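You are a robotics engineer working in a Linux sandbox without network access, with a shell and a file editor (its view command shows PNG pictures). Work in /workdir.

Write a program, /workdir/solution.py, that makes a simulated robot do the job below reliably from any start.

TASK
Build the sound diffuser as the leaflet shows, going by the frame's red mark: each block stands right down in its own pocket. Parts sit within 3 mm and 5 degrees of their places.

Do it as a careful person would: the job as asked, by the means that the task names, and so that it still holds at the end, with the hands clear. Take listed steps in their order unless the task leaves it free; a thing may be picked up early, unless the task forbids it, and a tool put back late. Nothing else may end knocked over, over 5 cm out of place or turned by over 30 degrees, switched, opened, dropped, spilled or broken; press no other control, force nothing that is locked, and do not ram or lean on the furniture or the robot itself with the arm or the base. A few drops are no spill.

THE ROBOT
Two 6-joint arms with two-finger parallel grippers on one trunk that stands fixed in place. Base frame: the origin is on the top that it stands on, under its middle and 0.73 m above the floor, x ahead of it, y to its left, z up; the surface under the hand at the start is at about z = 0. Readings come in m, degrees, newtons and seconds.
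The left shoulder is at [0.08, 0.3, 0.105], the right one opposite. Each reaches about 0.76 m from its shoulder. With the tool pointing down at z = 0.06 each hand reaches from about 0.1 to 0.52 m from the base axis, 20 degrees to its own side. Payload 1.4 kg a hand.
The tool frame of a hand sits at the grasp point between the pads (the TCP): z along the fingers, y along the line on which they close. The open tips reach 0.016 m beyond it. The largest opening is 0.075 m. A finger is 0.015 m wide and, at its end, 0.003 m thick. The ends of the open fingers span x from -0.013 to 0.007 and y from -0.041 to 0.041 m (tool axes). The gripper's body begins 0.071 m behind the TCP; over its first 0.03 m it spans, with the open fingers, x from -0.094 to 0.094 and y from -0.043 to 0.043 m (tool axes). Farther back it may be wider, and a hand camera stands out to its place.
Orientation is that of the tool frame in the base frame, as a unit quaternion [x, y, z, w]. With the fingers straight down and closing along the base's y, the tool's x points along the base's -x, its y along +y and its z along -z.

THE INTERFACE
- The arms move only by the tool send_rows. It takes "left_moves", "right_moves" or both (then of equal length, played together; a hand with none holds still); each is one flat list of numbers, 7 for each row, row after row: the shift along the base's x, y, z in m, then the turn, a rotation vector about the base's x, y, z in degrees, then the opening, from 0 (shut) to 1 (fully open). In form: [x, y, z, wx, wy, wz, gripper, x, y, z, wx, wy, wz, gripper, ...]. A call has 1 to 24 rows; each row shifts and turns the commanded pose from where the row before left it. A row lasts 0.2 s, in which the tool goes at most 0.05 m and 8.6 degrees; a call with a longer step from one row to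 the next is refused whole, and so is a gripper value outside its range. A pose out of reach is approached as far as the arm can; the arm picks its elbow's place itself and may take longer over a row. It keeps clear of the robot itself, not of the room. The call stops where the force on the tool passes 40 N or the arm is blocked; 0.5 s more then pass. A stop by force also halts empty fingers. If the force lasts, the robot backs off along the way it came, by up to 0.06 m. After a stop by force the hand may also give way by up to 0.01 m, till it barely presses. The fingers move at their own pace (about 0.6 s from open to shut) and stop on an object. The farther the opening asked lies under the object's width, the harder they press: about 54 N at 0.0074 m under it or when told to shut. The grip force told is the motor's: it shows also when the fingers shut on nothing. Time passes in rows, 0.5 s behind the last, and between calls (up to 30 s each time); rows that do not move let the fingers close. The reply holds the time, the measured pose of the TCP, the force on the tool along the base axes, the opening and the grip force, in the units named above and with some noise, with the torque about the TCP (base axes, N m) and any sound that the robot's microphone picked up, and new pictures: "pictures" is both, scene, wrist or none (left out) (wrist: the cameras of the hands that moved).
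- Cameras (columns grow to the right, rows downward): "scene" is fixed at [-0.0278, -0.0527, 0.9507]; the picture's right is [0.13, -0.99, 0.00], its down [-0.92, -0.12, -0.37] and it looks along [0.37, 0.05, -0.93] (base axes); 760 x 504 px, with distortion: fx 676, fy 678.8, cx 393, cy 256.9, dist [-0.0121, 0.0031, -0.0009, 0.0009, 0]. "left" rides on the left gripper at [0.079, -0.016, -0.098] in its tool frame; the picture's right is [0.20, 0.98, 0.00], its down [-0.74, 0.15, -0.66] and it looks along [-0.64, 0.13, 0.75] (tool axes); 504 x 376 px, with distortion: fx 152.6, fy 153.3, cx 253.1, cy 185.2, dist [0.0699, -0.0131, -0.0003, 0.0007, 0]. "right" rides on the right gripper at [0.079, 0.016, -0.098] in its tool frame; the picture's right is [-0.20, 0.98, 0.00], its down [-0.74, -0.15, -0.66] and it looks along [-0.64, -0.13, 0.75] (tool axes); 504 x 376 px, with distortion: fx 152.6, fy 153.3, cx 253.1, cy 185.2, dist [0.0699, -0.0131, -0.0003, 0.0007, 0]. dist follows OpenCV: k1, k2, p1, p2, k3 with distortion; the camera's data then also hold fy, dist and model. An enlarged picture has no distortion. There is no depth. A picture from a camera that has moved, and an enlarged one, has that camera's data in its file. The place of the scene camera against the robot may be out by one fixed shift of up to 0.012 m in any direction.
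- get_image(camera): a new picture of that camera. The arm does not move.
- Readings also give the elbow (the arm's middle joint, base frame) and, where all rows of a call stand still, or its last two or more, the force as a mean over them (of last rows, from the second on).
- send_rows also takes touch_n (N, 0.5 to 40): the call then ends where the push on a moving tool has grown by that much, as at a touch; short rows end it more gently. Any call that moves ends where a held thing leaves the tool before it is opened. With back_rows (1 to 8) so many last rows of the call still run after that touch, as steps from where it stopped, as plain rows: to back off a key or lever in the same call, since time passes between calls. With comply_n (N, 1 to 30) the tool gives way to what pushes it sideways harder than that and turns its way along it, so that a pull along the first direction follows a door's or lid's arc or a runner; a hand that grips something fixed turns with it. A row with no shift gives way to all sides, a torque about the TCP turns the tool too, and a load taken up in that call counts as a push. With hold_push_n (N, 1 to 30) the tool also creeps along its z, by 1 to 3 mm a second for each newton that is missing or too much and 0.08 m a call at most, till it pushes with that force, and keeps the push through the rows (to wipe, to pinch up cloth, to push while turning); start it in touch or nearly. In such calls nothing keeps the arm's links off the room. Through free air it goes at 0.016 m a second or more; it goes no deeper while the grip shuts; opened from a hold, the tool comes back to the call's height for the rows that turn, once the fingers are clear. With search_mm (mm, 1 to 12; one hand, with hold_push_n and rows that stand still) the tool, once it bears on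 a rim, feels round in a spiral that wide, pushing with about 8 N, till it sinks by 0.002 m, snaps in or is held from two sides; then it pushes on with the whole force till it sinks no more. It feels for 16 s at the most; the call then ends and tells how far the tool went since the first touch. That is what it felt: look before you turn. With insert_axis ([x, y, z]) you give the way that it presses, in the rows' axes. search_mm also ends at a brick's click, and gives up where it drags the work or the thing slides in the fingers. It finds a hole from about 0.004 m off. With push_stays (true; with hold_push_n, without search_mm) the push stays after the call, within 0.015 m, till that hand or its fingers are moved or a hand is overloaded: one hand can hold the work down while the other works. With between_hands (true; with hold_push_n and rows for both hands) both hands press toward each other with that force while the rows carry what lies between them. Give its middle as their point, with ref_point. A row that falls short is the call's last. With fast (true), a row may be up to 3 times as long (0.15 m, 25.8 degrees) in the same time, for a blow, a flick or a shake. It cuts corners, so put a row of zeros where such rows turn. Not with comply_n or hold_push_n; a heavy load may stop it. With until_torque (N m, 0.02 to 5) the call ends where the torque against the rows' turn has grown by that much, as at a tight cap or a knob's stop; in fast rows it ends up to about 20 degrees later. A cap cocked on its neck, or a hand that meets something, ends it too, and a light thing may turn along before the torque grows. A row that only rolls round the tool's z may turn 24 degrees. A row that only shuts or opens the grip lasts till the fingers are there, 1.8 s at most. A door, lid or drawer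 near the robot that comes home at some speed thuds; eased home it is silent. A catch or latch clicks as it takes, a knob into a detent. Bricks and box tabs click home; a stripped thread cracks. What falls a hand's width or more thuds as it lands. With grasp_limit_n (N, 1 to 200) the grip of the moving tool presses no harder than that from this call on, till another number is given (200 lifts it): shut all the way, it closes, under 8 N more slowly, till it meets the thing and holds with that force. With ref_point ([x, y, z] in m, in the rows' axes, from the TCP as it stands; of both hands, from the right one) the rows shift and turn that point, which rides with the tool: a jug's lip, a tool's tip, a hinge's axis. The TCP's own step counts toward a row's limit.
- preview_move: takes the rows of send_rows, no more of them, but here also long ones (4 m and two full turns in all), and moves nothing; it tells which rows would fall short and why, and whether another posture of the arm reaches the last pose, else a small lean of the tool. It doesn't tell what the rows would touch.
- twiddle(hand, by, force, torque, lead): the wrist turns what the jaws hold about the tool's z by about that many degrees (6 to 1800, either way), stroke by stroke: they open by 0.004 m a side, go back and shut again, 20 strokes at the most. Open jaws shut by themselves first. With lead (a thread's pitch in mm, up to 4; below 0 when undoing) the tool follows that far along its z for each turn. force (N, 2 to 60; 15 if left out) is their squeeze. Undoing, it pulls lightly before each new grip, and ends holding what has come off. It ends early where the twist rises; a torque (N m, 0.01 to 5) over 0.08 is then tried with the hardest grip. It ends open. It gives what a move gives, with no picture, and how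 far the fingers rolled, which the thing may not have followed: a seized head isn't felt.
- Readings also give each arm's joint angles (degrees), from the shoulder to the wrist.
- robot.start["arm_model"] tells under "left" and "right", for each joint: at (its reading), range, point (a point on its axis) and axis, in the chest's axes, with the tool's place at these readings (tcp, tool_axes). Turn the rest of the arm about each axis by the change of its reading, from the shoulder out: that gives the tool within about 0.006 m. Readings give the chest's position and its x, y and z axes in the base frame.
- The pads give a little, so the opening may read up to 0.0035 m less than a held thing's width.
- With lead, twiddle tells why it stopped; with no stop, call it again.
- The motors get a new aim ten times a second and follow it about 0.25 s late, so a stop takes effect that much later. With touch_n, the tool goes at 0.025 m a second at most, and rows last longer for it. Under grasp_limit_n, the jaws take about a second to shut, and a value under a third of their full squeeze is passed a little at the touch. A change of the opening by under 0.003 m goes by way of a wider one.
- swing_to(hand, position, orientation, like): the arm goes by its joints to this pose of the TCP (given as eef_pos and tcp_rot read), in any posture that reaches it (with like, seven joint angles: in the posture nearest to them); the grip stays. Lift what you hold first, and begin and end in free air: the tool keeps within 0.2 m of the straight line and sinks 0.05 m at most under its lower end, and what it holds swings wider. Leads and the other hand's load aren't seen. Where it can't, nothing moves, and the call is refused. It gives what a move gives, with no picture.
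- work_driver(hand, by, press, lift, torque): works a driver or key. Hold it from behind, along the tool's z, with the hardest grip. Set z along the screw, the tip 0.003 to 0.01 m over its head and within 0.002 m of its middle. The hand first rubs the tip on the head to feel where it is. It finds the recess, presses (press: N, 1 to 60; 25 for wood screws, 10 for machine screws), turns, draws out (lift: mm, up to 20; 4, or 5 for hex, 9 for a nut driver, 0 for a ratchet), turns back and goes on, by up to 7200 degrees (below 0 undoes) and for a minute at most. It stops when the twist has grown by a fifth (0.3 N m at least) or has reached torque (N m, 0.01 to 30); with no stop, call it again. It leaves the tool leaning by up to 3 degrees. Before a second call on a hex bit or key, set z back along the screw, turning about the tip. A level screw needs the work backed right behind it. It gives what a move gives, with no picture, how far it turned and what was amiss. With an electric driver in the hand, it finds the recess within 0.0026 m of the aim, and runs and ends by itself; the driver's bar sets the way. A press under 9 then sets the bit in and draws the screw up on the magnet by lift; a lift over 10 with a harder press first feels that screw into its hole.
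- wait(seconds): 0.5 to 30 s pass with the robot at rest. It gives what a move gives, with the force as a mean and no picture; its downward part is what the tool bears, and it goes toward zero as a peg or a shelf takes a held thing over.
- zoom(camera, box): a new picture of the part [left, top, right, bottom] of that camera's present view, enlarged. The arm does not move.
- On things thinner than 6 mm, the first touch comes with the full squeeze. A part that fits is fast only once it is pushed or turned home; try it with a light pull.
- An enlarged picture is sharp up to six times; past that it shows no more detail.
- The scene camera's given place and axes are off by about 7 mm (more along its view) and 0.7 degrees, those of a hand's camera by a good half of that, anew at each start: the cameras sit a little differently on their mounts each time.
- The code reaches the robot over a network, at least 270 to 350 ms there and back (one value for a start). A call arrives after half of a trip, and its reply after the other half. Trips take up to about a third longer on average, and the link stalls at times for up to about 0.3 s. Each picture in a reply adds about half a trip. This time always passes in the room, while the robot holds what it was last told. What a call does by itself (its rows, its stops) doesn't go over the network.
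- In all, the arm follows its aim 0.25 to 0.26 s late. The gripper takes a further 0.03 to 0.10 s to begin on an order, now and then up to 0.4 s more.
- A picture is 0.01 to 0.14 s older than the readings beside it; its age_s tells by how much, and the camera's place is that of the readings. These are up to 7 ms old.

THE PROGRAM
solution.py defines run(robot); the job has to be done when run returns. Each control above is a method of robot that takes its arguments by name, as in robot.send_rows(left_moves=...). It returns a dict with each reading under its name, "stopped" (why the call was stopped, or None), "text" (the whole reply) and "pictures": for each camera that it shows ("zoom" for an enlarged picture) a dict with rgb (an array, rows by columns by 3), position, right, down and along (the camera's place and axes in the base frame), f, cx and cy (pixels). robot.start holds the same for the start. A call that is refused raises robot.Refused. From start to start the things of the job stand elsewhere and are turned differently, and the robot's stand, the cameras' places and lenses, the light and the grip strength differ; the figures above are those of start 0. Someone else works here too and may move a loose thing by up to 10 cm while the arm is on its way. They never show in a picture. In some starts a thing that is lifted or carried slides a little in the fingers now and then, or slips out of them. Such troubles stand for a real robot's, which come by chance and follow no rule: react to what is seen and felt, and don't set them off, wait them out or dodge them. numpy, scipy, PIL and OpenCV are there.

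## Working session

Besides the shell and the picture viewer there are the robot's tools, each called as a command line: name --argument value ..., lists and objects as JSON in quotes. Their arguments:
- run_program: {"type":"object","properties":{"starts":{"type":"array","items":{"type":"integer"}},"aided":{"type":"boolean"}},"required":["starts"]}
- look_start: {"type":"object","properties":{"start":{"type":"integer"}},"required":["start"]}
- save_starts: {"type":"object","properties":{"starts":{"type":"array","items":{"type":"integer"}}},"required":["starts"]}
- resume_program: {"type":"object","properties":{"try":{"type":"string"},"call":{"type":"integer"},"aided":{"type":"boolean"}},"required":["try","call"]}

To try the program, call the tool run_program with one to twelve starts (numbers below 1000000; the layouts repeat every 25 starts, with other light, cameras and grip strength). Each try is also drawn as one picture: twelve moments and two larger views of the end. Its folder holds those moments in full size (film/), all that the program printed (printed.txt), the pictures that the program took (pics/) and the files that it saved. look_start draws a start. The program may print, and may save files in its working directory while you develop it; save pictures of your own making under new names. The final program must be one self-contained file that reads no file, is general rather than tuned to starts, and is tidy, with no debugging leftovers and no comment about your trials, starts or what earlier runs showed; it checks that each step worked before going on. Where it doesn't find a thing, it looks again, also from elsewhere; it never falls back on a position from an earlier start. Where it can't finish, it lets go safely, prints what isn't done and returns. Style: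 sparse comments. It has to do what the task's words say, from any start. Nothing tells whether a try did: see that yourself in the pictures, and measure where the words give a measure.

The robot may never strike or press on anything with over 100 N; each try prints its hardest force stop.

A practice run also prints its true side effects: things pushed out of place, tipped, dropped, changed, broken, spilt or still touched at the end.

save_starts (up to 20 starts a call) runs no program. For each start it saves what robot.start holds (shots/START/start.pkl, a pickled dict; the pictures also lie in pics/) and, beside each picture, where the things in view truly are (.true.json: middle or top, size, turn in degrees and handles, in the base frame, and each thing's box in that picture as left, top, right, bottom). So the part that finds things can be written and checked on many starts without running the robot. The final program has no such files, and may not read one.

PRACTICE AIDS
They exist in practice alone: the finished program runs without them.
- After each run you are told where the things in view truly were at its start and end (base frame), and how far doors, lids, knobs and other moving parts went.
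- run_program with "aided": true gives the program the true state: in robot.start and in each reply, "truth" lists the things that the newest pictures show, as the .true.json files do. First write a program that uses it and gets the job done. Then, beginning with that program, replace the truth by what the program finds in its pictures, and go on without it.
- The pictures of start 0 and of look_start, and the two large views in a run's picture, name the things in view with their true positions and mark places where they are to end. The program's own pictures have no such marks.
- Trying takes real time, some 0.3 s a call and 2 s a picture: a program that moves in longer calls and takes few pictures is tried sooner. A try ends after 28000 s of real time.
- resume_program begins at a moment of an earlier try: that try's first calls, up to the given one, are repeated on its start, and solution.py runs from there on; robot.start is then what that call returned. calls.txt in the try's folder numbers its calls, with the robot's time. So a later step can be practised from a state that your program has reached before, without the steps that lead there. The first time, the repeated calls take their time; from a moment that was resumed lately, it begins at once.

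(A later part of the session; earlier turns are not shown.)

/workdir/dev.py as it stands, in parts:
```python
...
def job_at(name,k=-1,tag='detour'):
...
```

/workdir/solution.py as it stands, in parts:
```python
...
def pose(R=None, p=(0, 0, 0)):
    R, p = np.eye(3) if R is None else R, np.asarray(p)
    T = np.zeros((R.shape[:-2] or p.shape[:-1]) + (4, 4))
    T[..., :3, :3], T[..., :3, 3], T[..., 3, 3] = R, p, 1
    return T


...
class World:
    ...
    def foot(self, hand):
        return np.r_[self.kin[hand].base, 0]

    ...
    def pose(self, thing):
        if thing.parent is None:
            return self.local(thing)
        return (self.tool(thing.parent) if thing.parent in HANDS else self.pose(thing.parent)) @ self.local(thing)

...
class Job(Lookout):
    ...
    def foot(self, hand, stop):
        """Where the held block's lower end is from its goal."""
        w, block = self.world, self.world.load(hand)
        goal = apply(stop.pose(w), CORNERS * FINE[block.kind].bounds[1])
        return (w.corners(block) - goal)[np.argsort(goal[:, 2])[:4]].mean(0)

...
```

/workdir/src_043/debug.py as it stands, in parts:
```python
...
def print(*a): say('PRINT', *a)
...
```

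View /workdir/m.png

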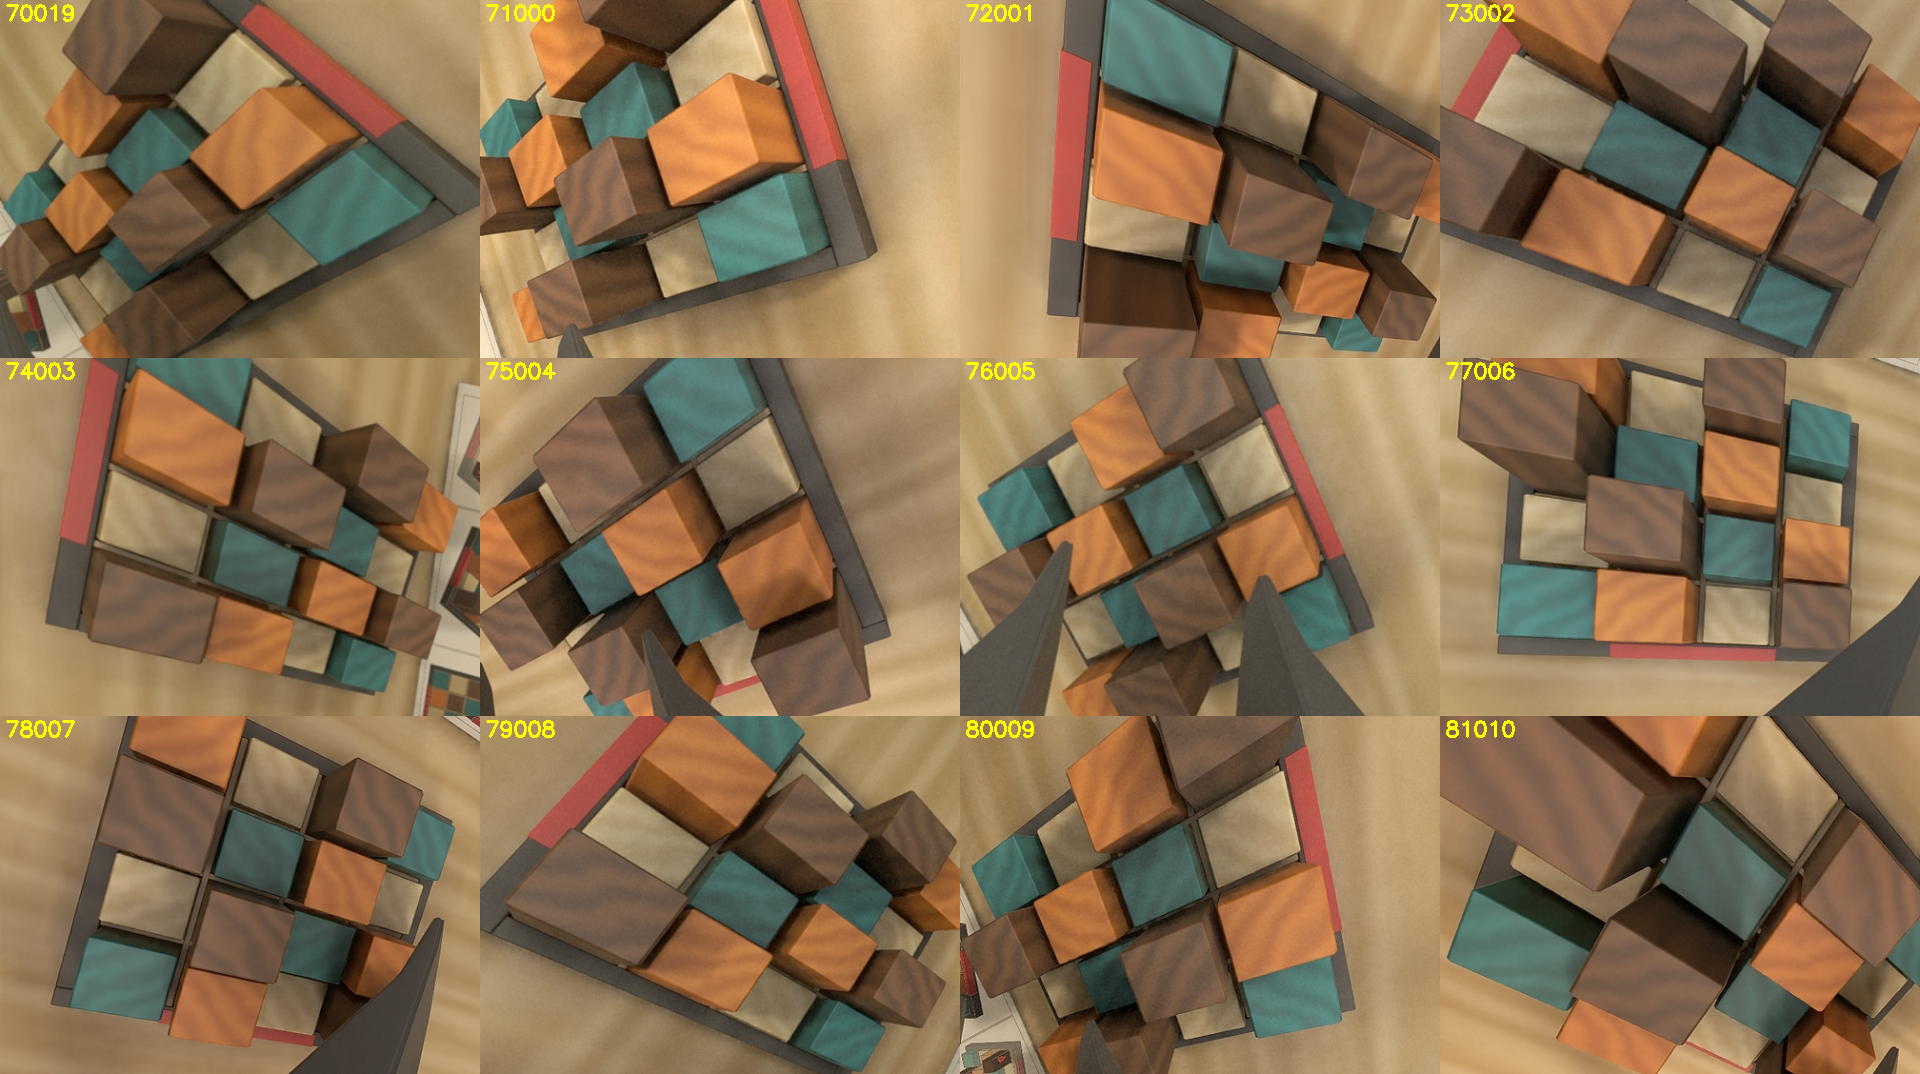

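run_program --starts '[82011,83012,84013,85014,86015,87016,88017,89018,90020,91021,92022,93023]' --aided false

```text
start 82011: the program ran to its end; ended at 784 s after 458 calls; force stops 0; side effects: none; picture: runs/044_start82011/film.png
truly, at the start (base frame, m): diffuser frame middle [0.327, -0.086, 0.016], turned -88.0 degrees; short block middle [0.147, -0.078, 0.015], turned -116.0 degrees; short block middle [0.104, 0.025, 0.015], turned -122.0 degrees; short block middle [0.572, 0.188, 0.015], turned -68.0 degrees; short block middle [0.368, 0.144, 0.015], turned -65.0 degrees; medium block middle [0.406, -0.258, 0.028], turned -89.0 degrees; medium block middle [0.306, -0.24, 0.028], turned -98.0 degrees; medium block middle [0.154, 0.144, 0.028], turned -76.0 degrees; medium block middle [0.341, -0.314, 0.028], turned -80.0 degrees; long block middle [0.476, -0.246, 0.04], turned -110.0 degrees; long block middle [0.294, 0.063, 0.04], turned -79.0 degrees; long block middle [0.294, 0.19, 0.04], turned -90.0 degrees; long block middle [0.294, -0.386, 0.04], turned 155.0 degrees; extra long block middle [0.454, -0.334, 0.053], turned -78.0 degrees; extra long block middle [0.188, -0.345, 0.053], turned -88.0 degrees; extra long block middle [0.462, 0.066, 0.053], turned 26.0 degrees
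truly, at the end (base frame, m): diffuser frame middle [0.327, -0.086, 0.016], turned -88.0 degrees; short block middle [0.301, -0.017, 0.033], turned -178.0 degrees; short block middle [0.396, -0.059, 0.033], turned -178.0 degrees; short block middle [0.353, -0.155, 0.033], turned -88.0 degrees; short block middle [0.258, -0.112, 0.033], turned -88.0 degrees; medium block middle [0.304, -0.11, 0.046], turned -88.0 degrees; medium block middle [0.4, -0.153, 0.046], turned -88.0 degrees; medium block middle [0.349, -0.061, 0.046], turned -88.0 degrees; medium block middle [0.254, -0.019, 0.046], turned 2.0 degrees; long block middle [0.256, -0.066, 0.058], turned -88.0 degrees; long block middle [0.394, -0.013, 0.058], turned -88.0 degrees; long block middle [0.351, -0.109, 0.058], turned -88.0 degrees; long block middle [0.306, -0.157, 0.058], turned -178.0 degrees; extra long block middle [0.398, -0.107, 0.071], turned -88.0 degrees; extra long block middle [0.303, -0.064, 0.071], turned 2.0 degrees; extra long block middle [0.26, -0.159, 0.071], turned 2.0 degrees
medium block: a block is not where it was
All sixteen blocks stand in their pockets.

start 83012: the program ran to its end; ended at 636 s after 348 calls; force stops 0; side effects: none; picture: runs/044_start83012/film.png
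truly, at the start (base frame, m): diffuser frame middle [0.238, -0.028, 0.016], turned -92.0 degrees; short block middle [0.063, -0.078, 0.015], turned 106.0 degrees; short block middle [0.138, 0.137, 0.015], turned -55.0 degrees; short block middle [0.413, 0.249, 0.015], turned -91.0 degrees; short block middle [0.325, 0.14, 0.015], turned -97.0 degrees; medium block middle [0.344, -0.206, 0.028], turned -78.0 degrees; medium block middle [0.265, -0.188, 0.028], turned -130.0 degrees; medium block middle [0.172, 0.244, 0.028], turned -107.0 degrees; medium block middle [0.155, -0.29, 0.028], turned -75.0 degrees; long block middle [0.395, -0.138, 0.04], turned -80.0 degrees; long block middle [0.252, 0.16, 0.04], turned -78.0 degrees; long block middle [0.255, 0.255, 0.04], turned -71.0 degrees; long block middle [0.361, -0.297, 0.04], turned -96.0 degrees; extra long block middle [0.444, -0.291, 0.053], turned -115.0 degrees; extra long block middle [0.084, -0.145, 0.053], turned -87.0 degrees; extra long block middle [0.402, 0.072, 0.053], turned -81.0 degrees
truly, at the end (base frame, m): diffuser frame middle [0.238, -0.028, 0.016], turned -92.0 degrees; short block middle [0.167, -0.048, 0.033], turned 88.0 degrees; short block middle [0.309, -0.007, 0.033], turned -2.0 degrees; short block middle [0.218, 0.044, 0.033], turned -93.0 degrees; short block middle [0.258, -0.098, 0.033], turned -93.0 degrees; medium block middle [0.171, 0.046, 0.046], turned -2.0 degrees; medium block middle [0.305, -0.1, 0.046], turned -92.0 degrees; medium block middle [0.143, 0.298, 0.028], turned -107.0 degrees; medium block middle [0.263, -0.005, 0.046], turned -2.0 degrees; long block middle [0.395, -0.138, 0.04], turned -80.0 degrees; long block middle [0.252, 0.16, 0.04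], turned -78.0 degrees; long block middle [0.255, 0.255, 0.04], turned -71.0 degrees; long block middle [0.361, -0.297, 0.04], turned -96.0 degrees; extra long block middle [0.444, -0.291, 0.053], turned -115.0 degrees; extra long block middle [0.338, -0.407, 0.053], turned -172.0 degrees; extra long block middle [0.402, 0.072, 0.053], turned -81.0 degrees
medium block: a block is not where it was
medium block: no way to move it is found
medium block: no way to move it is found
medium block: no way to move it is found
medium block: no way to move it is found
medium block: no way to move it is found
Blocks that are not in their pockets: medium, long, long, long, long, extra long, extra long, extra long, extra long

start 84013: the program ran to its end; ended at 719 s after 433 calls; force stops 0; side effects: none; picture: runs/044_start84013/film.png
truly, at the start (base frame, m): diffuser frame middle [0.309, 0.047, 0.016], turned -93.0 degrees; short block middle [0.239, -0.123, 0.015], turned -79.0 degrees; short block middle [0.127, 0.13, 0.015], turned -118.0 degrees; short block middle [0.449, 0.278, 0.015], turned -115.0 degrees; short block middle [0.376, 0.214, 0.015], turned -90.0 degrees; medium block middle [0.391, -0.145, 0.028], turned -79.0 degrees; medium block middle [0.318, -0.133, 0.028], turned -103.0 degrees; medium block middle [0.181, 0.308, 0.028], turned 14.0 degrees; medium block middle [0.262, -0.205, 0.028], turned -115.0 degrees; long block middle [0.471, -0.146, 0.04], turned -102.0 degrees; long block middle [0.314, 0.199, 0.04], turned -89.0 degrees; long block middle [0.317, 0.282, 0.04], turned 76.0 degrees; long block middle [0.387, -0.212, 0.04], turned -94.0 degrees; extra long block middle [0.431, -0.275, 0.053], turned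 -87.0 degrees; extra long block middle [0.126, -0.161, 0.053], turned -102.0 degrees; extra long block middle [0.466, 0.19, 0.053], turned -19.0 degrees
truly, at the end (base frame, m): diffuser frame middle [0.309, 0.047, 0.016], turned -93.0 degrees; short block middle [0.238, 0.027, 0.033], turned -93.0 degrees; short block middle [0.329, -0.024, 0.033], turned -93.0 degrees; short block middle [0.289, 0.118, 0.033], turned 178.0 degrees; short block middle [0.38, 0.066, 0.033], turned -93.0 degrees; medium block middle [0.242, 0.12, 0.046], turned -2.0 degrees; medium block middle [0.376, -0.027, 0.046], turned -93.0 degrees; medium block middle [0.285, 0.024, 0.046], turned 87.0 degrees; medium block middle [0.334, 0.069, 0.046], turned -93.0 degrees; long block middle [0.24, 0.073, 0.058], turned -92.0 degrees; long block middle [0.382, 0.113, 0.058], turned -93.0 degrees; long block middle [0.282, -0.022, 0.058], turned -3.0 degrees; long block middle [0.331, 0.022, 0.058], turned -93.0 degrees; extra long block middle [0.378, 0.02, 0.071], turned -3.0 degrees; extra long block middle [0.236, -0.02, 0.071], turned -92.0 degrees; extra long block middle [0.336, 0.116, 0.071], turned -3.0 degrees
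short block: the block is not made out
All sixteen blocks stand in their pockets.

start 85014: the program ran to its end; ended at 822 s after 506 calls; force stops 0; side effects: none; picture: runs/044_start85014/film.png
truly, at the start (base frame, m): diffuser frame middle [0.343, -0.004, 0.016], turned -87.0 degrees; short block middle [0.184, -0.159, 0.015], turned -24.0 degrees; short block middle [0.179, 0.001, 0.015], turned -42.0 degrees; short block middle [0.542, 0.247, 0.015], turned -9.0 degrees; short block middle [0.348, 0.153, 0.015], turned -85.0 degrees; medium block middle [0.365, -0.17, 0.028], turned -77.0 degrees; medium block middle [0.187, -0.085, 0.028], turned -92.0 degrees; medium block middle [0.192, 0.197, 0.028], turned 167.0 degrees; medium block middle [0.256, -0.165, 0.028], turned -84.0 degrees; long block middle [0.465, -0.209, 0.04], turned -115.0 degrees; long block middle [0.285, 0.16, 0.04], turned -86.0 degrees; long block middle [0.303, 0.27, 0.04], turned -91.0 degrees; long block middle [0.398, -0.297, 0.04], turned -178.0 degrees; extra long block middle [0.481, -0.296, 0.053], turned 127.0 degrees; extra long block middle [0.221, -0.257, 0.053], turned -85.0 degrees; extra long block middle [0.456, 0.157, 0.053], turned -96.0 degrees
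truly, at the end (base frame, m): diffuser frame middle [0.343, -0.004, 0.016], turned -87.0 degrees; short block middle [0.317, 0.065, 0.033], turned -87.0 degrees; short block middle [0.37, -0.074, 0.033], turned -87.0 degrees; short block middle [0.274, -0.031, 0.033], turned -88.0 degrees; short block middle [0.412, 0.022, 0.033], turned -88.0 degrees; medium block middle [0.416, -0.071, 0.046], turned -87.0 degrees; medium block middle [0.321, -0.029, 0.046], turned -87.0 degrees; medium block middle [0.365, 0.02, 0.046], turned -177.0 degrees; medium block middle [0.27, 0.063, 0.046], turned 3.0 degrees; long block middle [0.367, -0.027, 0.058], turned -88.0 degrees; long block middle [0.323, -0.075, 0.058], turned -87.0 degrees; long block middle [0.41, 0.069, 0.058], turned -88.0 degrees; long block middle [0.272, 0.016, 0.058], turned -87.0 degrees; extra long block middle [0.318, 0.018, 0.071], turned -177.0 degrees; extra long block middle [0.414, -0.024, 0.071], turned -87.0 degrees; extra long block middle [0.363, 0.067, 0.071], turned -87.0 degrees
short block: it has slid in the fingers
long block: a block is not where it was
All sixteen blocks stand in their pockets.

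start 86015: the program ran to its end; ended at 675 s after 402 calls; force stops 0; side effects: none; picture: runs/044_start86015/film.png
truly, at the start (base frame, m): diffuser frame middle [0.335, 0.047, 0.016], turned -91.0 degrees; short block middle [0.201, -0.125, 0.015], turned 35.0 degrees; short block middle [0.112, 0.135, 0.015], turned -54.0 degrees; short block middle [0.442, 0.285, 0.015], turned -83.0 degrees; short block middle [0.364, 0.201, 0.015], turned -83.0 degrees; medium block middle [0.376, -0.16, 0.028], turned -155.0 degrees; medium block middle [0.175, -0.013, 0.028], turned -98.0 degrees; medium block middle [0.161, 0.284, 0.028], turned -78.0 degrees; medium block middle [0.329, -0.24, 0.028], turned -46.0 degrees; long block middle [0.469, -0.142, 0.04], turned -104.0 degrees; long block middle [0.293, 0.202, 0.04], turned -79.0 degrees; long block middle [0.297, 0.266, 0.04], turned -97.0 degrees; long block middle [0.412, -0.281, 0.04], turned -26.0 degrees; extra long block middle [0.493, -0.217, 0.053], turned -109.0 degrees; extra long block middle [0.183, -0.217, 0.053], turned -124.0 degrees; extra long block middle [0.473, 0.196, 0.053], turned -89.0 degrees
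truly, at the end (base frame, m): diffuser frame middle [0.335, 0.047, 0.016], turned -91.0 degrees; short block middle [0.264, 0.025, 0.033], turned -1.0 degrees; short block middle [0.314, 0.118, 0.033], turned -2.0 degrees; short block middle [0.406, 0.069, 0.033], turned -92.0 degrees; short block middle [0.357, -0.024, 0.033], turned -92.0 degrees; medium block middle [0.359, 0.07, 0.046], turned -92.0 degrees; medium block middle [0.312, 0.024, 0.046], turned -91.0 degrees; medium block middle [0.267, 0.119, 0.046], turned -91.0 degrees; medium block middle [0.404, -0.025, 0.046], turned -1.0 degrees; long block middle [0.311, -0.023, 0.058], turned -91.0 degrees; long block middle [0.266, 0.072, 0.058], turned -91.0 degrees; long block middle [0.407, 0.115, 0.058], turned -91.0 degrees; long block middle [0.358, 0.023, 0.058], turned -2.0 degrees; extra long block middle [0.405, 0.022, 0.071], turned -91.0 degrees; extra long block middle [0.264, -0.021, 0.071], turned -91.0 degrees; extra long block middle [0.36, 0.116, 0.071], turned -92.0 degrees
All sixteen blocks stand in their pockets.

start 87016: the program ran to its end; ended at 746 s after 458 calls; force stops 0; side effects: none; picture: runs/044_start87016/film.png
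truly, at the start (base frame, m): diffuser frame middle [0.31, -0.065, 0.016], turned -84.0 degrees; short block middle [0.187, -0.245, 0.015], turned 64.0 degrees; short block middle [0.176, 0.098, 0.015], turned -54.0 degrees; short block middle [0.478, 0.167, 0.015], turned -75.0 degrees; short block middle [0.381, 0.095, 0.015], turned -79.0 degrees; medium block middle [0.481, -0.165, 0.028], turned -85.0 degrees; medium block middle [0.318, -0.223, 0.028], turned -120.0 degrees; medium block middle [0.072, 0.08, 0.028], turned 144.0 degrees; medium block middle [0.309, -0.345, 0.028], turned -102.0 degrees; long block middle [0.473, -0.231, 0.04], turned -6.0 degrees; long block middle [0.312, 0.092, 0.04], turned -76.0 degrees; long block middle [0.263, 0.174, 0.04], turned -119.0 degrees; long block middle [0.394, -0.353, 0.04], turned -112.0 degrees; extra long block middle [0.483, -0.333, 0.053], turned -83.0 degrees; extra long block middle [0.196, -0.319, 0.053], turned -107.0 degrees; extra long block middle [0.478, 0.038, 0.053], turned -98.0 degrees
truly, at the end (base frame, m): diffuser frame middle [0.31, -0.065, 0.016], turned -84.0 degrees; short block middle [0.28, 0.002, 0.033], turned 96.0 degrees; short block middle [0.243, -0.096, 0.033], turned -85.0 degrees; short block middle [0.377, -0.036, 0.033], turned -84.0 degrees; short block middle [0.34, -0.133, 0.033], turned -84.0 degrees; medium block middle [0.289, -0.091, 0.046], turned 6.0 degrees; medium block middle [0.331, -0.04, 0.046], turned -84.0 degrees; medium block middle [0.386, -0.128, 0.046], turned 6.0 degrees; medium block middle [0.234, -0.003, 0.046], turned 6.0 degrees; long block middle [0.238, -0.049, 0.058], turned 6.0 degrees; long block middle [0.373, 0.011, 0.058],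 turned -84.0 degrees; long block middle [0.335, -0.087, 0.058], turned -175.0 degrees; long block middle [0.293, -0.138, 0.058], turned -85.0 degrees; extra long block middle [0.326, 0.007, 0.071], turned -84.0 degrees; extra long block middle [0.382, -0.082, 0.071], turned -174.0 degrees; extra long block middle [0.247, -0.142, 0.071], turned -175.0 degrees
short block: a block is not where it was
All sixteen blocks stand in their pockets.

start 88017: the program ran to its end; ended at 724 s after 416 calls; force stops 0; side effects: none; picture: runs/044_start88017/film.png
truly, at the start (base frame, m): diffuser frame middle [0.319, -0.066, 0.016], turned -90.0 degrees; short block middle [0.215, -0.217, 0.015], turned 22.0 degrees; short block middle [0.154, -0.021, 0.015], turned -85.0 degrees; short block middle [0.491, 0.193, 0.015], turned -92.0 degrees; short block middle [0.368, 0.088, 0.015], turned -89.0 degrees; medium block middle [0.463, -0.142, 0.028], turned -98.0 degrees; medium block middle [0.164, -0.142, 0.028], turned -120.0 degrees; medium block middle [0.118, 0.154, 0.028], turned -55.0 degrees; medium block middle [0.301, -0.223, 0.028], turned -79.0 degrees; long block middle [0.471, -0.27, 0.04], turned -90.0 degrees; long block middle [0.294, 0.102, 0.04], turned -105.0 degrees; long block middle [0.304, 0.192, 0.04], turned -102.0 degrees; long block middle [0.375, -0.303, 0.04], turned -103.0 degrees; extra long block middle [0.428, -0.375, 0.053], turned -86.0 degrees; extra long block middle [0.217, -0.325, 0.053], turned -76.0 degrees; extra long block middle [0.448, 0.084, 0.053], turned -140.0 degrees
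truly, at the end (base frame, m): diffuser frame middle [0.318, -0.066, 0.016], turned -90.0 degrees; short block middle [0.388, -0.044, 0.033], turned 0.0 degrees; short block middle [0.296, 0.004, 0.033], turned -90.0 degrees; short block middle [0.248, -0.089, 0.033], turned -90.0 degrees; short block middle [0.341, -0.136, 0.033], turned -90.0 degrees; medium block middle [0.341, -0.043, 0.046], turned -90.0 degrees; medium block middle [0.388, -0.137, 0.046], turned 179.0 degrees; medium block middle [0.249, 0.004, 0.046], turned 179.0 degrees; medium block middle [0.294, -0.089, 0.046], turned -90.0 degrees; long block middle [0.248, -0.042, 0.058], turned 0.0 degrees; long block middle [0.389, 0.003, 0.058], turned -91.0 degrees; long block middle [0.341, -0.09, 0.058], turned -91.0 degrees; long block middle [0.294, -0.136, 0.058], turned -90.0 degrees; extra long block middle [0.248, -0.136, 0.071], turned 0.0 degrees; extra long block middle [0.388, -0.09, 0.071], turned 0.0 degrees; extra long block middle [0.295, -0.043, 0.071], turned 179.0 degrees
All sixteen blocks stand in their pockets.

start 89018: the program ran to its end; ended at 616 s after 392 calls; force stops 0; side effects: none; picture: runs/044_start89018/film.png
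truly, at the start (base frame, m): diffuser frame middle [0.301, -0.374, 0.016], turned -87.0 degrees; short block middle [0.164, -0.557, 0.015], turned -109.0 degrees; short block middle [0.204, -0.22, 0.015], turned -97.0 degrees; short block middle [0.456, -0.118, 0.015], turned -90.0 degrees; short block middle [0.44, -0.21, 0.015], turned 66.0 degrees; medium block middle [0.384, -0.541, 0.028], turned -92.0 degrees; medium block middle [0.289, -0.528, 0.028], turned -106.0 degrees; medium block middle [0.122, -0.128, 0.028], turned -119.0 degrees; medium block middle [0.305, -0.62, 0.028], turned -106.0 degrees; long block middle [0.474, -0.401, 0.04], turned -75.0 degrees; long block middle [0.306, -0.211, 0.04], turned -76.0 degrees; long block middle [0.295, -0.1, 0.04], turned -108.0 degrees; long block middle [0.395, -0.62, 0.04], turned -152.0 degrees; extra long block middle [0.479, -0.653, 0.053], turned -82.0 degrees; extra long block middle [0.083, -0.464, 0.053], turned 50.0 degrees; extra long block middle [0.467, -0.299, 0.053], turned 24.0 degrees
truly, at the end (base frame, m): diffuser frame middle [0.301, -0.374, 0.016], turned -87.0 degrees; short block middle [0.328, -0.443, 0.033], turned -87.0 degrees; short block middle [0.232, -0.4, 0.033], turned -178.0 degrees; short block middle [0.274, -0.305, 0.033], turned -87.0 degrees; short block middle [0.37, -0.347, 0.033], turned 93.0 degrees; medium block middle [0.279, -0.399, 0.046], turned -87.0 degrees; medium block middle [0.374, -0.441, 0.046], turned -88.0 degrees; medium block middle [0.324, -0.349, 0.046], turned -177.0 degrees; medium block middle [0.228, -0.307, 0.046], turned -88.0 degrees; long block middle [0.23, -0.354, 0.058], turned -87.0 degrees; long block middle [0.368, -0.301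, 0.058], turned -88.0 degrees; long block middle [0.281, -0.445, 0.058], turned -177.0 degrees; long block middle [0.326, -0.396, 0.058], turned -87.0 degrees; extra long block middle [0.277, -0.351, 0.071], turned 3.0 degrees; extra long block middle [0.235, -0.447, 0.071], turned 93.0 degrees; extra long block middle [0.372, -0.394, 0.071], turned 3.0 degrees
medium block: it has slid in the fingers
All sixteen blocks stand in their pockets.

start 90020: the program ran to its end; ended at 785 s after 475 calls; force stops 0; side effects: none; picture: runs/044_start90020/film.png
truly, at the start (base frame, m): diffuser frame middle [0.28, -0.369, 0.016], turned -102.0 degrees; short block middle [0.083, -0.529, 0.015], turned -18.0 degrees; short block middle [0.164, -0.2, 0.015], turned -87.0 degrees; short block middle [0.381, -0.057, 0.015], turned -98.0 degrees; short block middle [0.452, -0.275, 0.015], turned -94.0 degrees; medium block middle [0.376, -0.55, 0.028], turned -80.0 degrees; medium block middle [0.301, -0.553, 0.028], turned -84.0 degrees; medium block middle [0.202, -0.131, 0.028], turned -36.0 degrees; medium block middle [0.256, -0.655, 0.028], turned -112.0 degrees; long block middle [0.446, -0.477, 0.04], turned -91.0 degrees; long block middle [0.309, -0.199, 0.04], turned -97.0 degrees; long block middle [0.302, -0.109, 0.04], turned -93.0 degrees; long block middle [0.369, -0.687, 0.04], turned 137.0 degrees; extra long block middle [0.468, -0.621, 0.053], turned -91.0 degrees; extra long block middle [0.176, -0.617, 0.053], turned -120.0 degrees; extra long block middle [0.456, -0.203, 0.053], turned -111.0 degrees
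truly, at the end (base frame, m): diffuser frame middle [0.28, -0.369, 0.016], turned -102.0 degrees; short block middle [0.271, -0.296, 0.033], turned 78.0 degrees; short block middle [0.288, -0.443, 0.033], turned 168.0 degrees; short block middle [0.353, -0.361, 0.033], turned -102.0 degrees; short block middle [0.206, -0.377, 0.033], turned -12.0 degrees; medium block middle [0.308, -0.352, 0.046], turned -12.0 degrees; medium block middle [0.226, -0.286, 0.046], turned -12.0 degrees; medium block middle [0.334, -0.453, 0.046], turned -102.0 degrees; medium block middle [0.252, -0.387, 0.046], turned -102.0 degrees; long block middle [0.363, -0.315, 0.058], turned -102.0 degrees; long block middle [0.216, -0.332, 0.058], turned -102.0 degrees; long block middle [0.242, -0.433, 0.058], turned 168.0 degrees; long block middle [0.298, -0.397, 0.058], turned 168.0 degrees; extra long block middle [0.197, -0.424, 0.071], turned -102.0 degrees; extra long block middle [0.317, -0.306, 0.071], turned 78.0 degrees; extra long block middle [0.262, -0.342, 0.071], turned -102.0 degrees
short block: the block is not made out in the hand
extra long block: stopped in row 13 (right hand): the held thing left the tool; the commanded pose is now the measured one
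extra long block: stopped in row 9 (right hand): the held thing left the tool; the commanded pose is now the measured one
All sixteen blocks stand in their pockets.

start 91021: the program ran to its end; ended at 755 s after 452 calls; force stops 0; side effects: none; picture: runs/044_start91021/film.png
truly, at the start (base frame, m): diffuser frame middle [0.314, -0.053, 0.016], turned -92.0 degrees; short block middle [0.069, -0.111, 0.015], turned 11.0 degrees; short block middle [0.151, -0.009, 0.015], turned -117.0 degrees; short block middle [0.521, 0.197, 0.015], turned 96.0 degrees; short block middle [0.474, 0.004, 0.015], turned -93.0 degrees; medium block middle [0.37, -0.255, 0.028], turned -116.0 degrees; medium block middle [0.284, -0.222, 0.028], turned -85.0 degrees; medium block middle [0.12, 0.089, 0.028], turned -144.0 degrees; medium block middle [0.287, -0.302, 0.028], turned -61.0 degrees; long block middle [0.441, -0.206, 0.04], turned -79.0 degrees; long block middle [0.313, 0.108, 0.04], turned -83.0 degrees; long block middle [0.3, 0.172, 0.04], turned -98.0 degrees; long block middle [0.394, -0.338, 0.04], turned 79.0 degrees; extra long block middle [0.459, -0.299, 0.053], turned -98.0 degrees; extra long block middle [0.217, -0.315, 0.053], turned -75.0 degrees; extra long block middle [0.473, 0.074, 0.053], turned 38.0 degrees
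truly, at the end (base frame, m): diffuser frame middle [0.312, -0.054, 0.016], turned -92.0 degrees; short block middle [0.383, -0.033, 0.033], turned -3.0 degrees; short block middle [0.333, -0.125, 0.033], turned 178.0 degrees; short block middle [0.242, -0.074, 0.033], turned 88.0 degrees; short block middle [0.291, 0.017, 0.033], turned -92.0 degrees; medium block middle [0.288, -0.076, 0.046], turned -92.0 degrees; medium block middle [0.38, -0.127, 0.046], turned -92.0 degrees; medium block middle [0.337, -0.031, 0.046], turned -92.0 degrees; medium block middle [0.245, 0.019, 0.046], turned -92.0 degrees; long block middle [0.243, -0.028, 0.058], turned -2.0 degrees; long block middle [0.385, 0.014, 0.058], turned -92.0 degrees; long block middle [0.335, -0.078, 0.058], turned -92.0 degrees; long block middle [0.286, -0.122, 0.058], turned 88.0 degrees; extra long block middle [0.382, -0.079, 0.071], turned -92.0 degrees; extra long block middle [0.29, -0.029, 0.071], turned -2.0 degrees; extra long block middle [0.24, -0.121, 0.071], turned -2.0 degrees
All sixteen blocks stand in their pockets.

start 92022: the program ran to its end; ended at 819 s after 492 calls; force stops 0; side effects: none; picture: runs/044_start92022/film.png
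truly, at the start (base frame, m): diffuser frame middle [0.346, -0.001, 0.016], turned -92.0 degrees; short block middle [0.124, -0.063, 0.015], turned -134.0 degrees; short block middle [0.157, 0.017, 0.015], turned -122.0 degrees; short block middle [0.575, 0.243, 0.015], turned -146.0 degrees; short block middle [0.38, 0.153, 0.015], turned -101.0 degrees; medium block middle [0.367, -0.182, 0.028], turned -93.0 degrees; medium block middle [0.266, -0.18, 0.028], turned -82.0 degrees; medium block middle [0.24, 0.247, 0.028], turned 6.0 degrees; medium block middle [0.306, -0.293, 0.028], turned -79.0 degrees; long block middle [0.459, -0.191, 0.04], turned -68.0 degrees; long block middle [0.29, 0.158, 0.04], turned -65.0 degrees; long block middle [0.303, 0.231, 0.04], turned -86.0 degrees; long block middle [0.379, -0.294, 0.04], turned -86.0 degrees; extra long block middle [0.46, -0.296, 0.053], turned -61.0 degrees; extra long block middle [0.118, -0.17, 0.053], turned -130.0 degrees; extra long block middle [0.461, 0.17, 0.053], turned -88.0 degrees
truly, at the end (base frame, m): diffuser frame middle [0.346, -0.001, 0.016], turned -92.0 degrees; short block middle [0.367, -0.072, 0.033], turned 178.0 degrees; short block middle [0.275, -0.023, 0.033], turned 178.0 degrees; short block middle [0.417, 0.02, 0.033], turned 178.0 degrees; short block middle [0.325, 0.069, 0.033], turned -92.0 degrees; medium block middle [0.414, -0.073, 0.046], turned -92.0 degrees; medium block middle [0.277, 0.071, 0.046], turned -2.0 degrees; medium block middle [0.37, 0.022, 0.046], turned -2.0 degrees; medium block middle [0.322, -0.024, 0.046], turned -92.0 degrees; long block middle [0.276, 0.024, 0.058], turned -2.0 degrees; long block middle [0.368, -0.025, 0.058],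 turned -91.0 degrees; long block middle [0.418, 0.067, 0.058], turned -92.0 degrees; long block middle [0.32, -0.071, 0.058], turned -1.0 degrees; extra long block middle [0.416, -0.027, 0.071], turned -2.0 degrees; extra long block middle [0.274, -0.07, 0.071], turned -92.0 degrees; extra long block middle [0.371, 0.069, 0.071], turned -92.0 degrees
extra long block: it has slid in the fingers
All sixteen blocks stand in their pockets.

start 93023: the program ran to its end; ended at 732 s after 482 calls; force stops 0; side effects: none; picture: runs/044_start93023/film.png
truly, at the start (base frame, m): diffuser frame middle [0.278, -0.309, 0.016], turned -93.0 degrees; short block middle [0.069, -0.474, 0.015], turned -65.0 degrees; short block middle [0.16, -0.107, 0.015], turned -111.0 degrees; short block middle [0.375, -0.072, 0.015], turned -77.0 degrees; short block middle [0.328, -0.155, 0.015], turned -91.0 degrees; medium block middle [0.321, -0.464, 0.028], turned -100.0 degrees; medium block middle [0.188, -0.469, 0.028], turned -80.0 degrees; medium block middle [0.069, -0.095, 0.028], turned -35.0 degrees; medium block middle [0.244, -0.594, 0.028], turned -100.0 degrees; long block middle [0.408, -0.462, 0.04], turned -85.0 degrees; long block middle [0.246, -0.157, 0.04], turned -80.0 degrees; long block middle [0.212, -0.039, 0.04], turned -101.0 degrees; long block middle [0.311, -0.57, 0.04], turned -87.0 degrees; extra long block middle [0.45, -0.553, 0.053], turned -104.0 degrees; extra long block middle [0.172, -0.6, 0.053], turned -76.0 degrees; extra long block middle [0.396, -0.147, 0.053], turned 19.0 degrees
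truly, at the end (base frame, m): diffuser frame middle [0.278, -0.309, 0.016], turned -93.0 degrees; short block middle [0.208, -0.329, 0.033], turned -3.0 degrees; short block middle [0.298, -0.38, 0.033], turned 177.0 degrees; short block middle [0.258, -0.238, 0.033], turned -92.0 degrees; short block middle [0.35, -0.288, 0.033], turned -93.0 degrees; medium block middle [0.254, -0.331, 0.046], turned -93.0 degrees; medium block middle [0.212, -0.235, 0.046], turned -3.0 degrees; medium block middle [0.345, -0.382, 0.046], turned 177.0 degrees; medium block middle [0.303, -0.287, 0.046], turned -93.0 degrees; long block middle [0.301, -0.333, 0.058], turned -93.0 degrees; long block middle [0.21, -0.282, 0.058], turned -93.0 degrees; long block middle [0.252, -0.378, 0.058], turned 177.0 degrees; long block middle [0.352, -0.242, 0.058], turned -3.0 degrees; extra long block middle [0.347, -0.336, 0.071], turned -92.0 degrees; extra long block middle [0.256, -0.285, 0.071], turned -3.0 degrees; extra long block middle [0.205, -0.375, 0.071], turned -3.0 degrees
medium block: it has slid in the fingers
extra long block: a block is not where it was
extra long block: stopped in row 11 (right hand): the held thing left the tool; the commanded pose is now the measured one
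All sixteen blocks stand in their pockets.
```

View /workdir/runs/044_start83012/film.png

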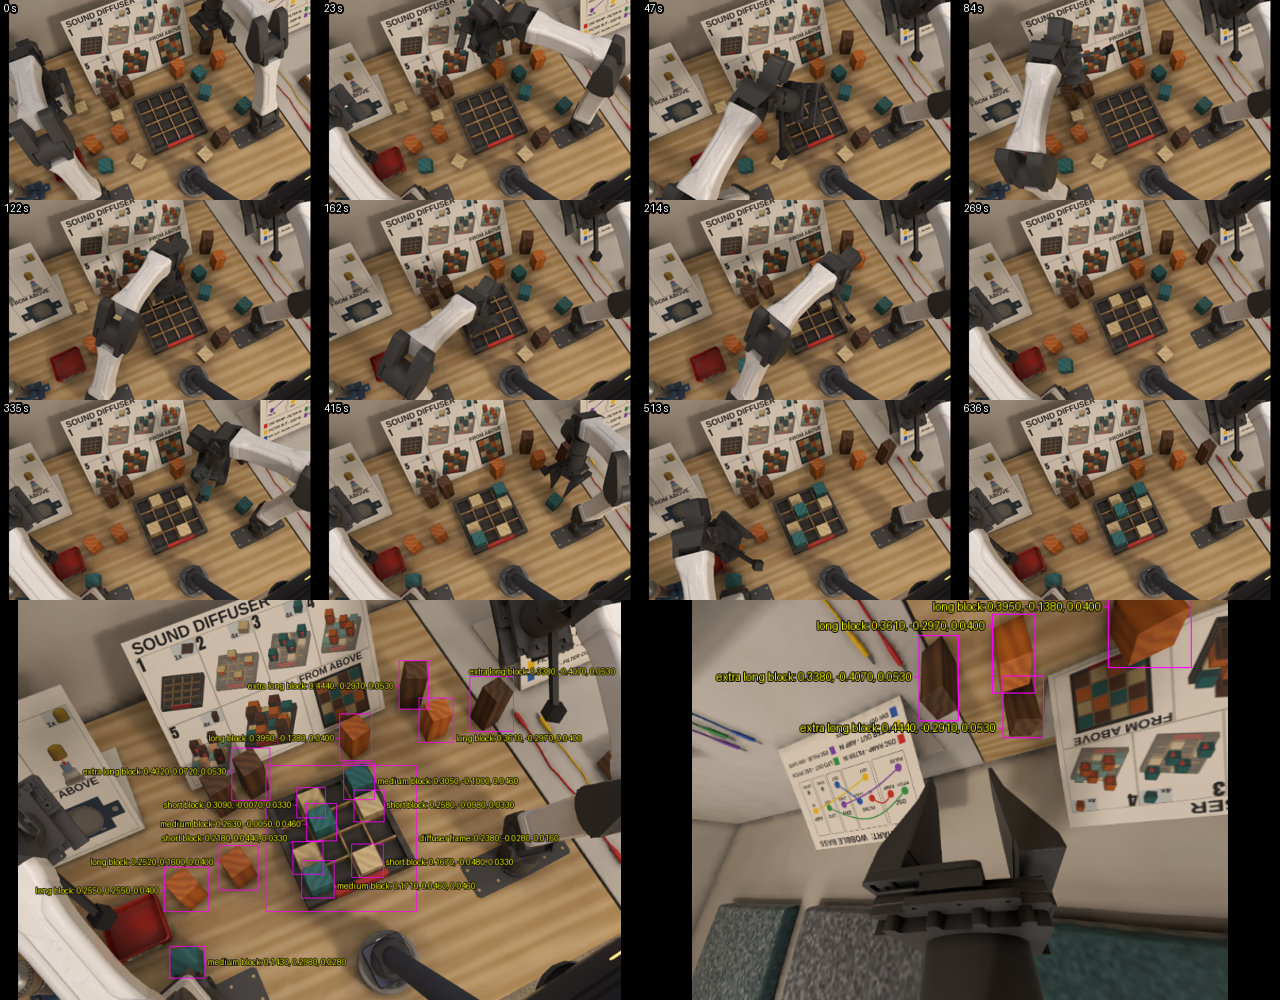

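```bash
cd /workdir && ./build.sh && sed -n 285,315p src/job.py; grep -n "PARK\b" src/*.py | head; grep -n "def foot" -A6 src/world.py; grep -n "def angles" -A14 src/world.py
```

```text
2215 solution.py
        merit *= room > max(0.042, length / 2 * math.sin(tilt) + 0.025)
        if avoid is not None:
            merit *= KDTree(avoid * [1, 1, 0]).query(spots)[0] > away
        if avoid is not None or tilt == FLAT:
            merit *= np.linalg.norm(spots - w.pose(block)[:3, 3] * [1, 1, 0], axis=1) > 0.06
        goals, height = [], (length * math.cos(tilt) + SIDE * math.sin(tilt)) / 2
        for k, T in enumerate(peaks(pose(None, spots), merit, 0, 8, 0.05)):
            foot = min((w.foot(h) for h in HANDS if w.calibrated(h)), key=lambda p: np.linalg.norm(p - T[:3, 3]))
            heading = math.atan2(T[1, 3] - foot[1], T[0, 3] - foot[0])
            yaws = heading + np.array([90, 270, 0, 180] if tilt else [0, 30, 60]) * RAD
            goals += [(inv(F) @ T @ pose(R, [0, 0, height]), 0.3 * k, None) for R in turns(Z, yaws) @ turns(Y, tilt)]
        return goals

    def choose(self):
        """The next move: what has fallen on the frame first, then the leaflet's order."""
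        w = self.world
        loose = [b for b in w.blocks if b.known and not b.pocket and b.failures < PATIENCE]
        strays = [[b] for b in loose if w.over_frame(w.pose(b))]
        for blocks in strays + [[b for b in loose if b.kind == kind] for kind in range(4) if self.due(kind)]:
            move = blocks and (self.way_home(blocks) or self.detour(blocks))
            if move:
                return move
        return None

    def due(self, kind):
        return all(b.pocket for b in self.world.blocks if b.kind < kind)

    def way_home(self, blocks, without=()):
        """A move that takes one of the blocks into a pocket."""
        kind = blocks[0].kind
        return self.due(kind) and best_move(self.arms, blocks, self.pockets(kind), holds(kind), without)
src/job.py:56:            self.travel(self.aloft(hand), PARK[hand])
src/job.py:107:            arms.follow(hand, [up, planner.line(up[-1], PARK[hand])])
src/p4.py:16:        a.follow(h,[up,pl.line(up[-1],PARK[h])])
src/p4.py:36:        a.follow(h,pl.route(a.q(h),PARK[h]))
src/p5.py:7:        a.follow(h,[up,pl.line(up[-1],PARK[h])])
src/p5.py:18:        P=[kin.forward(PARK[h]+(mid-PARK[h])*t) for t in (.33,.66,1)]+[T]; rows=[]; last=a.aim[h]
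src/p7.py:7:        a.follow(h,[up,pl.line(up[-1],PARK[h])])
src/p7.py:21:            P=([kin.forward(PARK[h]+(qm-PARK[h])*t) for t in (.25,.5,.75)] if ql is None else [])+[S,T,S]
src/plan.py:33:        q = world.kin[other].inverse(world.reading[other]) if world.parked(other) else PARK[other]
src/world.py:6:PARK = {"left": np.array([15, -15, 85, 80, 0, 0]) * RAD, "right": np.array([-15, -15, 85, 80, 0, 0]) * RAD}
86:    def foot(self, hand):
87-        return np.r_[self.kin[hand].base, 0]
88-
89-    def stand(self, hand):
90-        return nudged(np.eye(4), self.x[self.base[hand]], self.foot(hand))
91-
92-    def tool_at(self, hand, q):
96:    def angles(self, hand, T, room=2 * RAD):
97-        """The motor angles that bring the tool to T, or None."""
98-        kin = self.kin[hand]
99-        q = kin.inverse(inv(self.stand(hand)) @ T)
100-        q[1:] -= self.x[self.joints[hand]]
101-        return q if kin.room(q) >= room else None
102-
103-    def tool(self, hand, reading=None):
104-        q = self.kin[hand].inverse(self.reading[hand] if reading is None else reading)
105-        return nudged(self.tool_at(hand, q), self.x[self.slack[hand]])
106-
107-    def motor_pose(self, hand, T):
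108-        """The reading at which the tool would truly be at T, near the present posture."""
109-        q = self.angles(hand, nudged(T, -self.x[self.slack[hand]]), -RAD)
110-        if q is None:
```

run_program --starts '[83012]' --aided false

```text
start 83012: the program ran to its end; ended at 772 s after 447 calls; force stops 0; side effects: none; picture: runs/045_start83012/film.png
truly, at the start (base frame, m): diffuser frame middle [0.238, -0.028, 0.016], turned -92.0 degrees; short block middle [0.063, -0.078, 0.015], turned 106.0 degrees; short block middle [0.138, 0.137, 0.015], turned -55.0 degrees; short block middle [0.413, 0.249, 0.015], turned -91.0 degrees; short block middle [0.325, 0.14, 0.015], turned -97.0 degrees; medium block middle [0.344, -0.206, 0.028], turned -78.0 degrees; medium block middle [0.265, -0.188, 0.028], turned -130.0 degrees; medium block middle [0.172, 0.244, 0.028], turned -107.0 degrees; medium block middle [0.155, -0.29, 0.028], turned -75.0 degrees; long block middle [0.395, -0.138, 0.04], turned -80.0 degrees; long block middle [0.252, 0.16, 0.04], turned -78.0 degrees; long block middle [0.255, 0.255, 0.04], turned -71.0 degrees; long block middle [0.361, -0.297, 0.04], turned -96.0 degrees; extra long block middle [0.444, -0.291, 0.053], turned -115.0 degrees; extra long block middle [0.084, -0.145, 0.053], turned -87.0 degrees; extra long block middle [0.402, 0.072, 0.053], turned -81.0 degrees
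truly, at the end (base frame, m): diffuser frame middle [0.238, -0.028, 0.016], turned -92.0 degrees; short block middle [0.167, -0.048, 0.033], turned 88.0 degrees; short block middle [0.309, -0.007, 0.033], turned -2.0 degrees; short block middle [0.218, 0.044, 0.033], turned -92.0 degrees; short block middle [0.259, -0.099, 0.033], turned -92.0 degrees; medium block middle [0.171, 0.046, 0.046], turned -2.0 degrees; medium block middle [0.306, -0.1, 0.046], turned -92.0 degrees; medium block middle [0.262, -0.005, 0.046], turned 178.0 degrees; medium block middle [0.214, -0.05, 0.046], turned -2.0 degrees; long block middle [0.169, -0.001, 0.058], turned -2.0 degrees; long block middle [0.212, -0.097, 0.058], turned -92.0 degrees; long block middle [0.26, -0.052, 0.058], turned -93.0 degrees; long block middle [0.311, 0.04, 0.058], turned -2.0 degrees; extra long block middle [0.165, -0.095, 0.071], turned -92.0 degrees; extra long block middle [0.307, -0.054, 0.071], turned -3.0 degrees; extra long block middle [0.264, 0.041, 0.071], turned -92.0 degrees
seated 16 calls 447 sim 772.0 real 954 cpu 78 troubles ['short block: a block is not where it was']
```

```bash
cd /workdir && cp solution_043.py solution.py && grep -n "^PICK\|^DETOUR\|^SLID" runs/045_start83012/log.txt | cut -c1-140 && cat > t120.py <<'EOF'
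exec(open('dev.py').read())
j,w,st,L=job_at('045_start83012',8,'pick')
for l in L:
    if l[0]=='bare': j.spots,j.bare=l[4],l[5]
print(w.foot('left'), [(k,b.kind,b.pocket,(w.pose(b)[:3,3]*1000).round()) for k,b in enumerate(w.blocks) if not b.pocket])
EOF
python3 t120.py
```

```text
82:PICK left b2 [137.0, 136.0, 15.0] lean 0 q [-75.0, -15.0, 138.0, 57.0, 0.0, 69.0] cost 0.2 cpu 26
115:PICK left b0 [413.0, 247.0, 15.0] lean 10 q [-10.0, 22.0, 99.0, 59.0, 10.0, 80.0] cost 0.0 cpu 29
151:PICK left b1 [323.0, 138.0, 15.0] lean 20 q [-33.0, 3.0, 122.0, 38.0, -9.0, -26.0] cost 3.7 cpu 32
185:PICK left b3 [60.0, -74.0, 15.0] lean 30 q [-91.0, 7.0, 119.0, 24.0, -7.0, -14.0] cost 3.6 cpu 36
212:PICK right b3 [60.0, -77.0, 15.0] lean 20 q [89.0, -20.0, 140.0, 38.0, -8.0, -11.0] cost 6.7 cpu 39
246:PICK right b7 [260.0, -189.0, 27.0] lean 10 q [26.0, -9.0, 128.0, 55.0, 7.0, 71.0] cost 0.0 cpu 42
283:PICK right b6 [340.0, -209.0, 27.0] lean 10 q [16.0, 6.0, 114.0, 59.0, 8.0, 99.0] cost 0.0 cpu 45
318:PICK left b5 [172.0, 243.0, 28.0] lean 10 q [-22.0, -32.0, 143.0, 71.0, -10.0, -96.0] cost 0.0 cpu 48
352:DETOUR [('b4', [149.0, -292.0, 27.0])]
354:PICK right b4 [149.0, -292.0, 27.0] lean -37 q [19.0, 9.0, 131.0, 76.0, 10.0, 18.0] cost 0.8 cpu 52
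355:SLIDE to [190.0, -272.0, 27.0]
385:SLID True [187.0, -281.0, 28.0]
386:PICK right b4 [187.0, -281.0, 28.0] lean 10 q [3.0, -33.0, 143.0, 67.0, 8.0, 81.0] cost 0.0 cpu 53
421:PICK right b11 [355.0, -301.0, 40.0] lean 10 q [-1.0, 5.0, 110.0, 54.0, -1.0, 9.0] cost 0.0 cpu 56
459:PICK right b10 [391.0, -142.0, 40.0] lean 10 q [25.0, 20.0, 91.0, 58.0, 1.0, 20.0] cost 0.0 cpu 59
495:PICK right b9 [250.0, 159.0, 40.0] lean 20 q [66.0, 43.0, 55.0, 64.0, -14.0, -30.0] cost 0.2 cpu 62
531:PICK left b8 [255.0, 252.0, 40.0] lean 10 q [-15.0, -15.0, 126.0, 64.0, 8.0, 54.0] cost 1.0 cpu 65
570:PICK left b14 [400.0, 68.0, 52.0] lean 10 q [-33.0, 32.0, 68.0, 74.0, -7.0, -42.0] cost 0.0 cpu 68
607:PICK left b12 [391.0, 134.0, 52.0] lean 10 q [-25.0, 22.0, 83.0, 68.0, -5.0, -32.0] cost 0.0 cpu 71
643:PICK left b13 [79.0, -145.0, 53.0] lean 20 q [-86.0, 27.0, 74.0, 58.0, 1.0, -1.0] cost 0.2 cpu 73
681:PICK right b15 [439.0, -296.0, 52.0] lean 10 q [-0.0, 22.0, 82.0, 65.0, 3.0, 29.0] cost 0.0 cpu 75
[0.06 0.3  0.  ] [(4, 1, None, array([ 149., -292.,   27.])), (8, 2, None, array([255., 252.,  40.])), (9, 2, None, array([250., 158.,  40.])), (10, 2, None, array([ 391., -142.,   40.])), (11, 2, None, array([ 355., -301.,   40.])), (12, 3, None, array([391., 134.,  52.])), (13, 3, None, array([  79., -145.,   53.])), (14, 3, None, array([400.,  68.,  52.])), (15, 3, None, array([ 438., -296.,   53.]))]
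```

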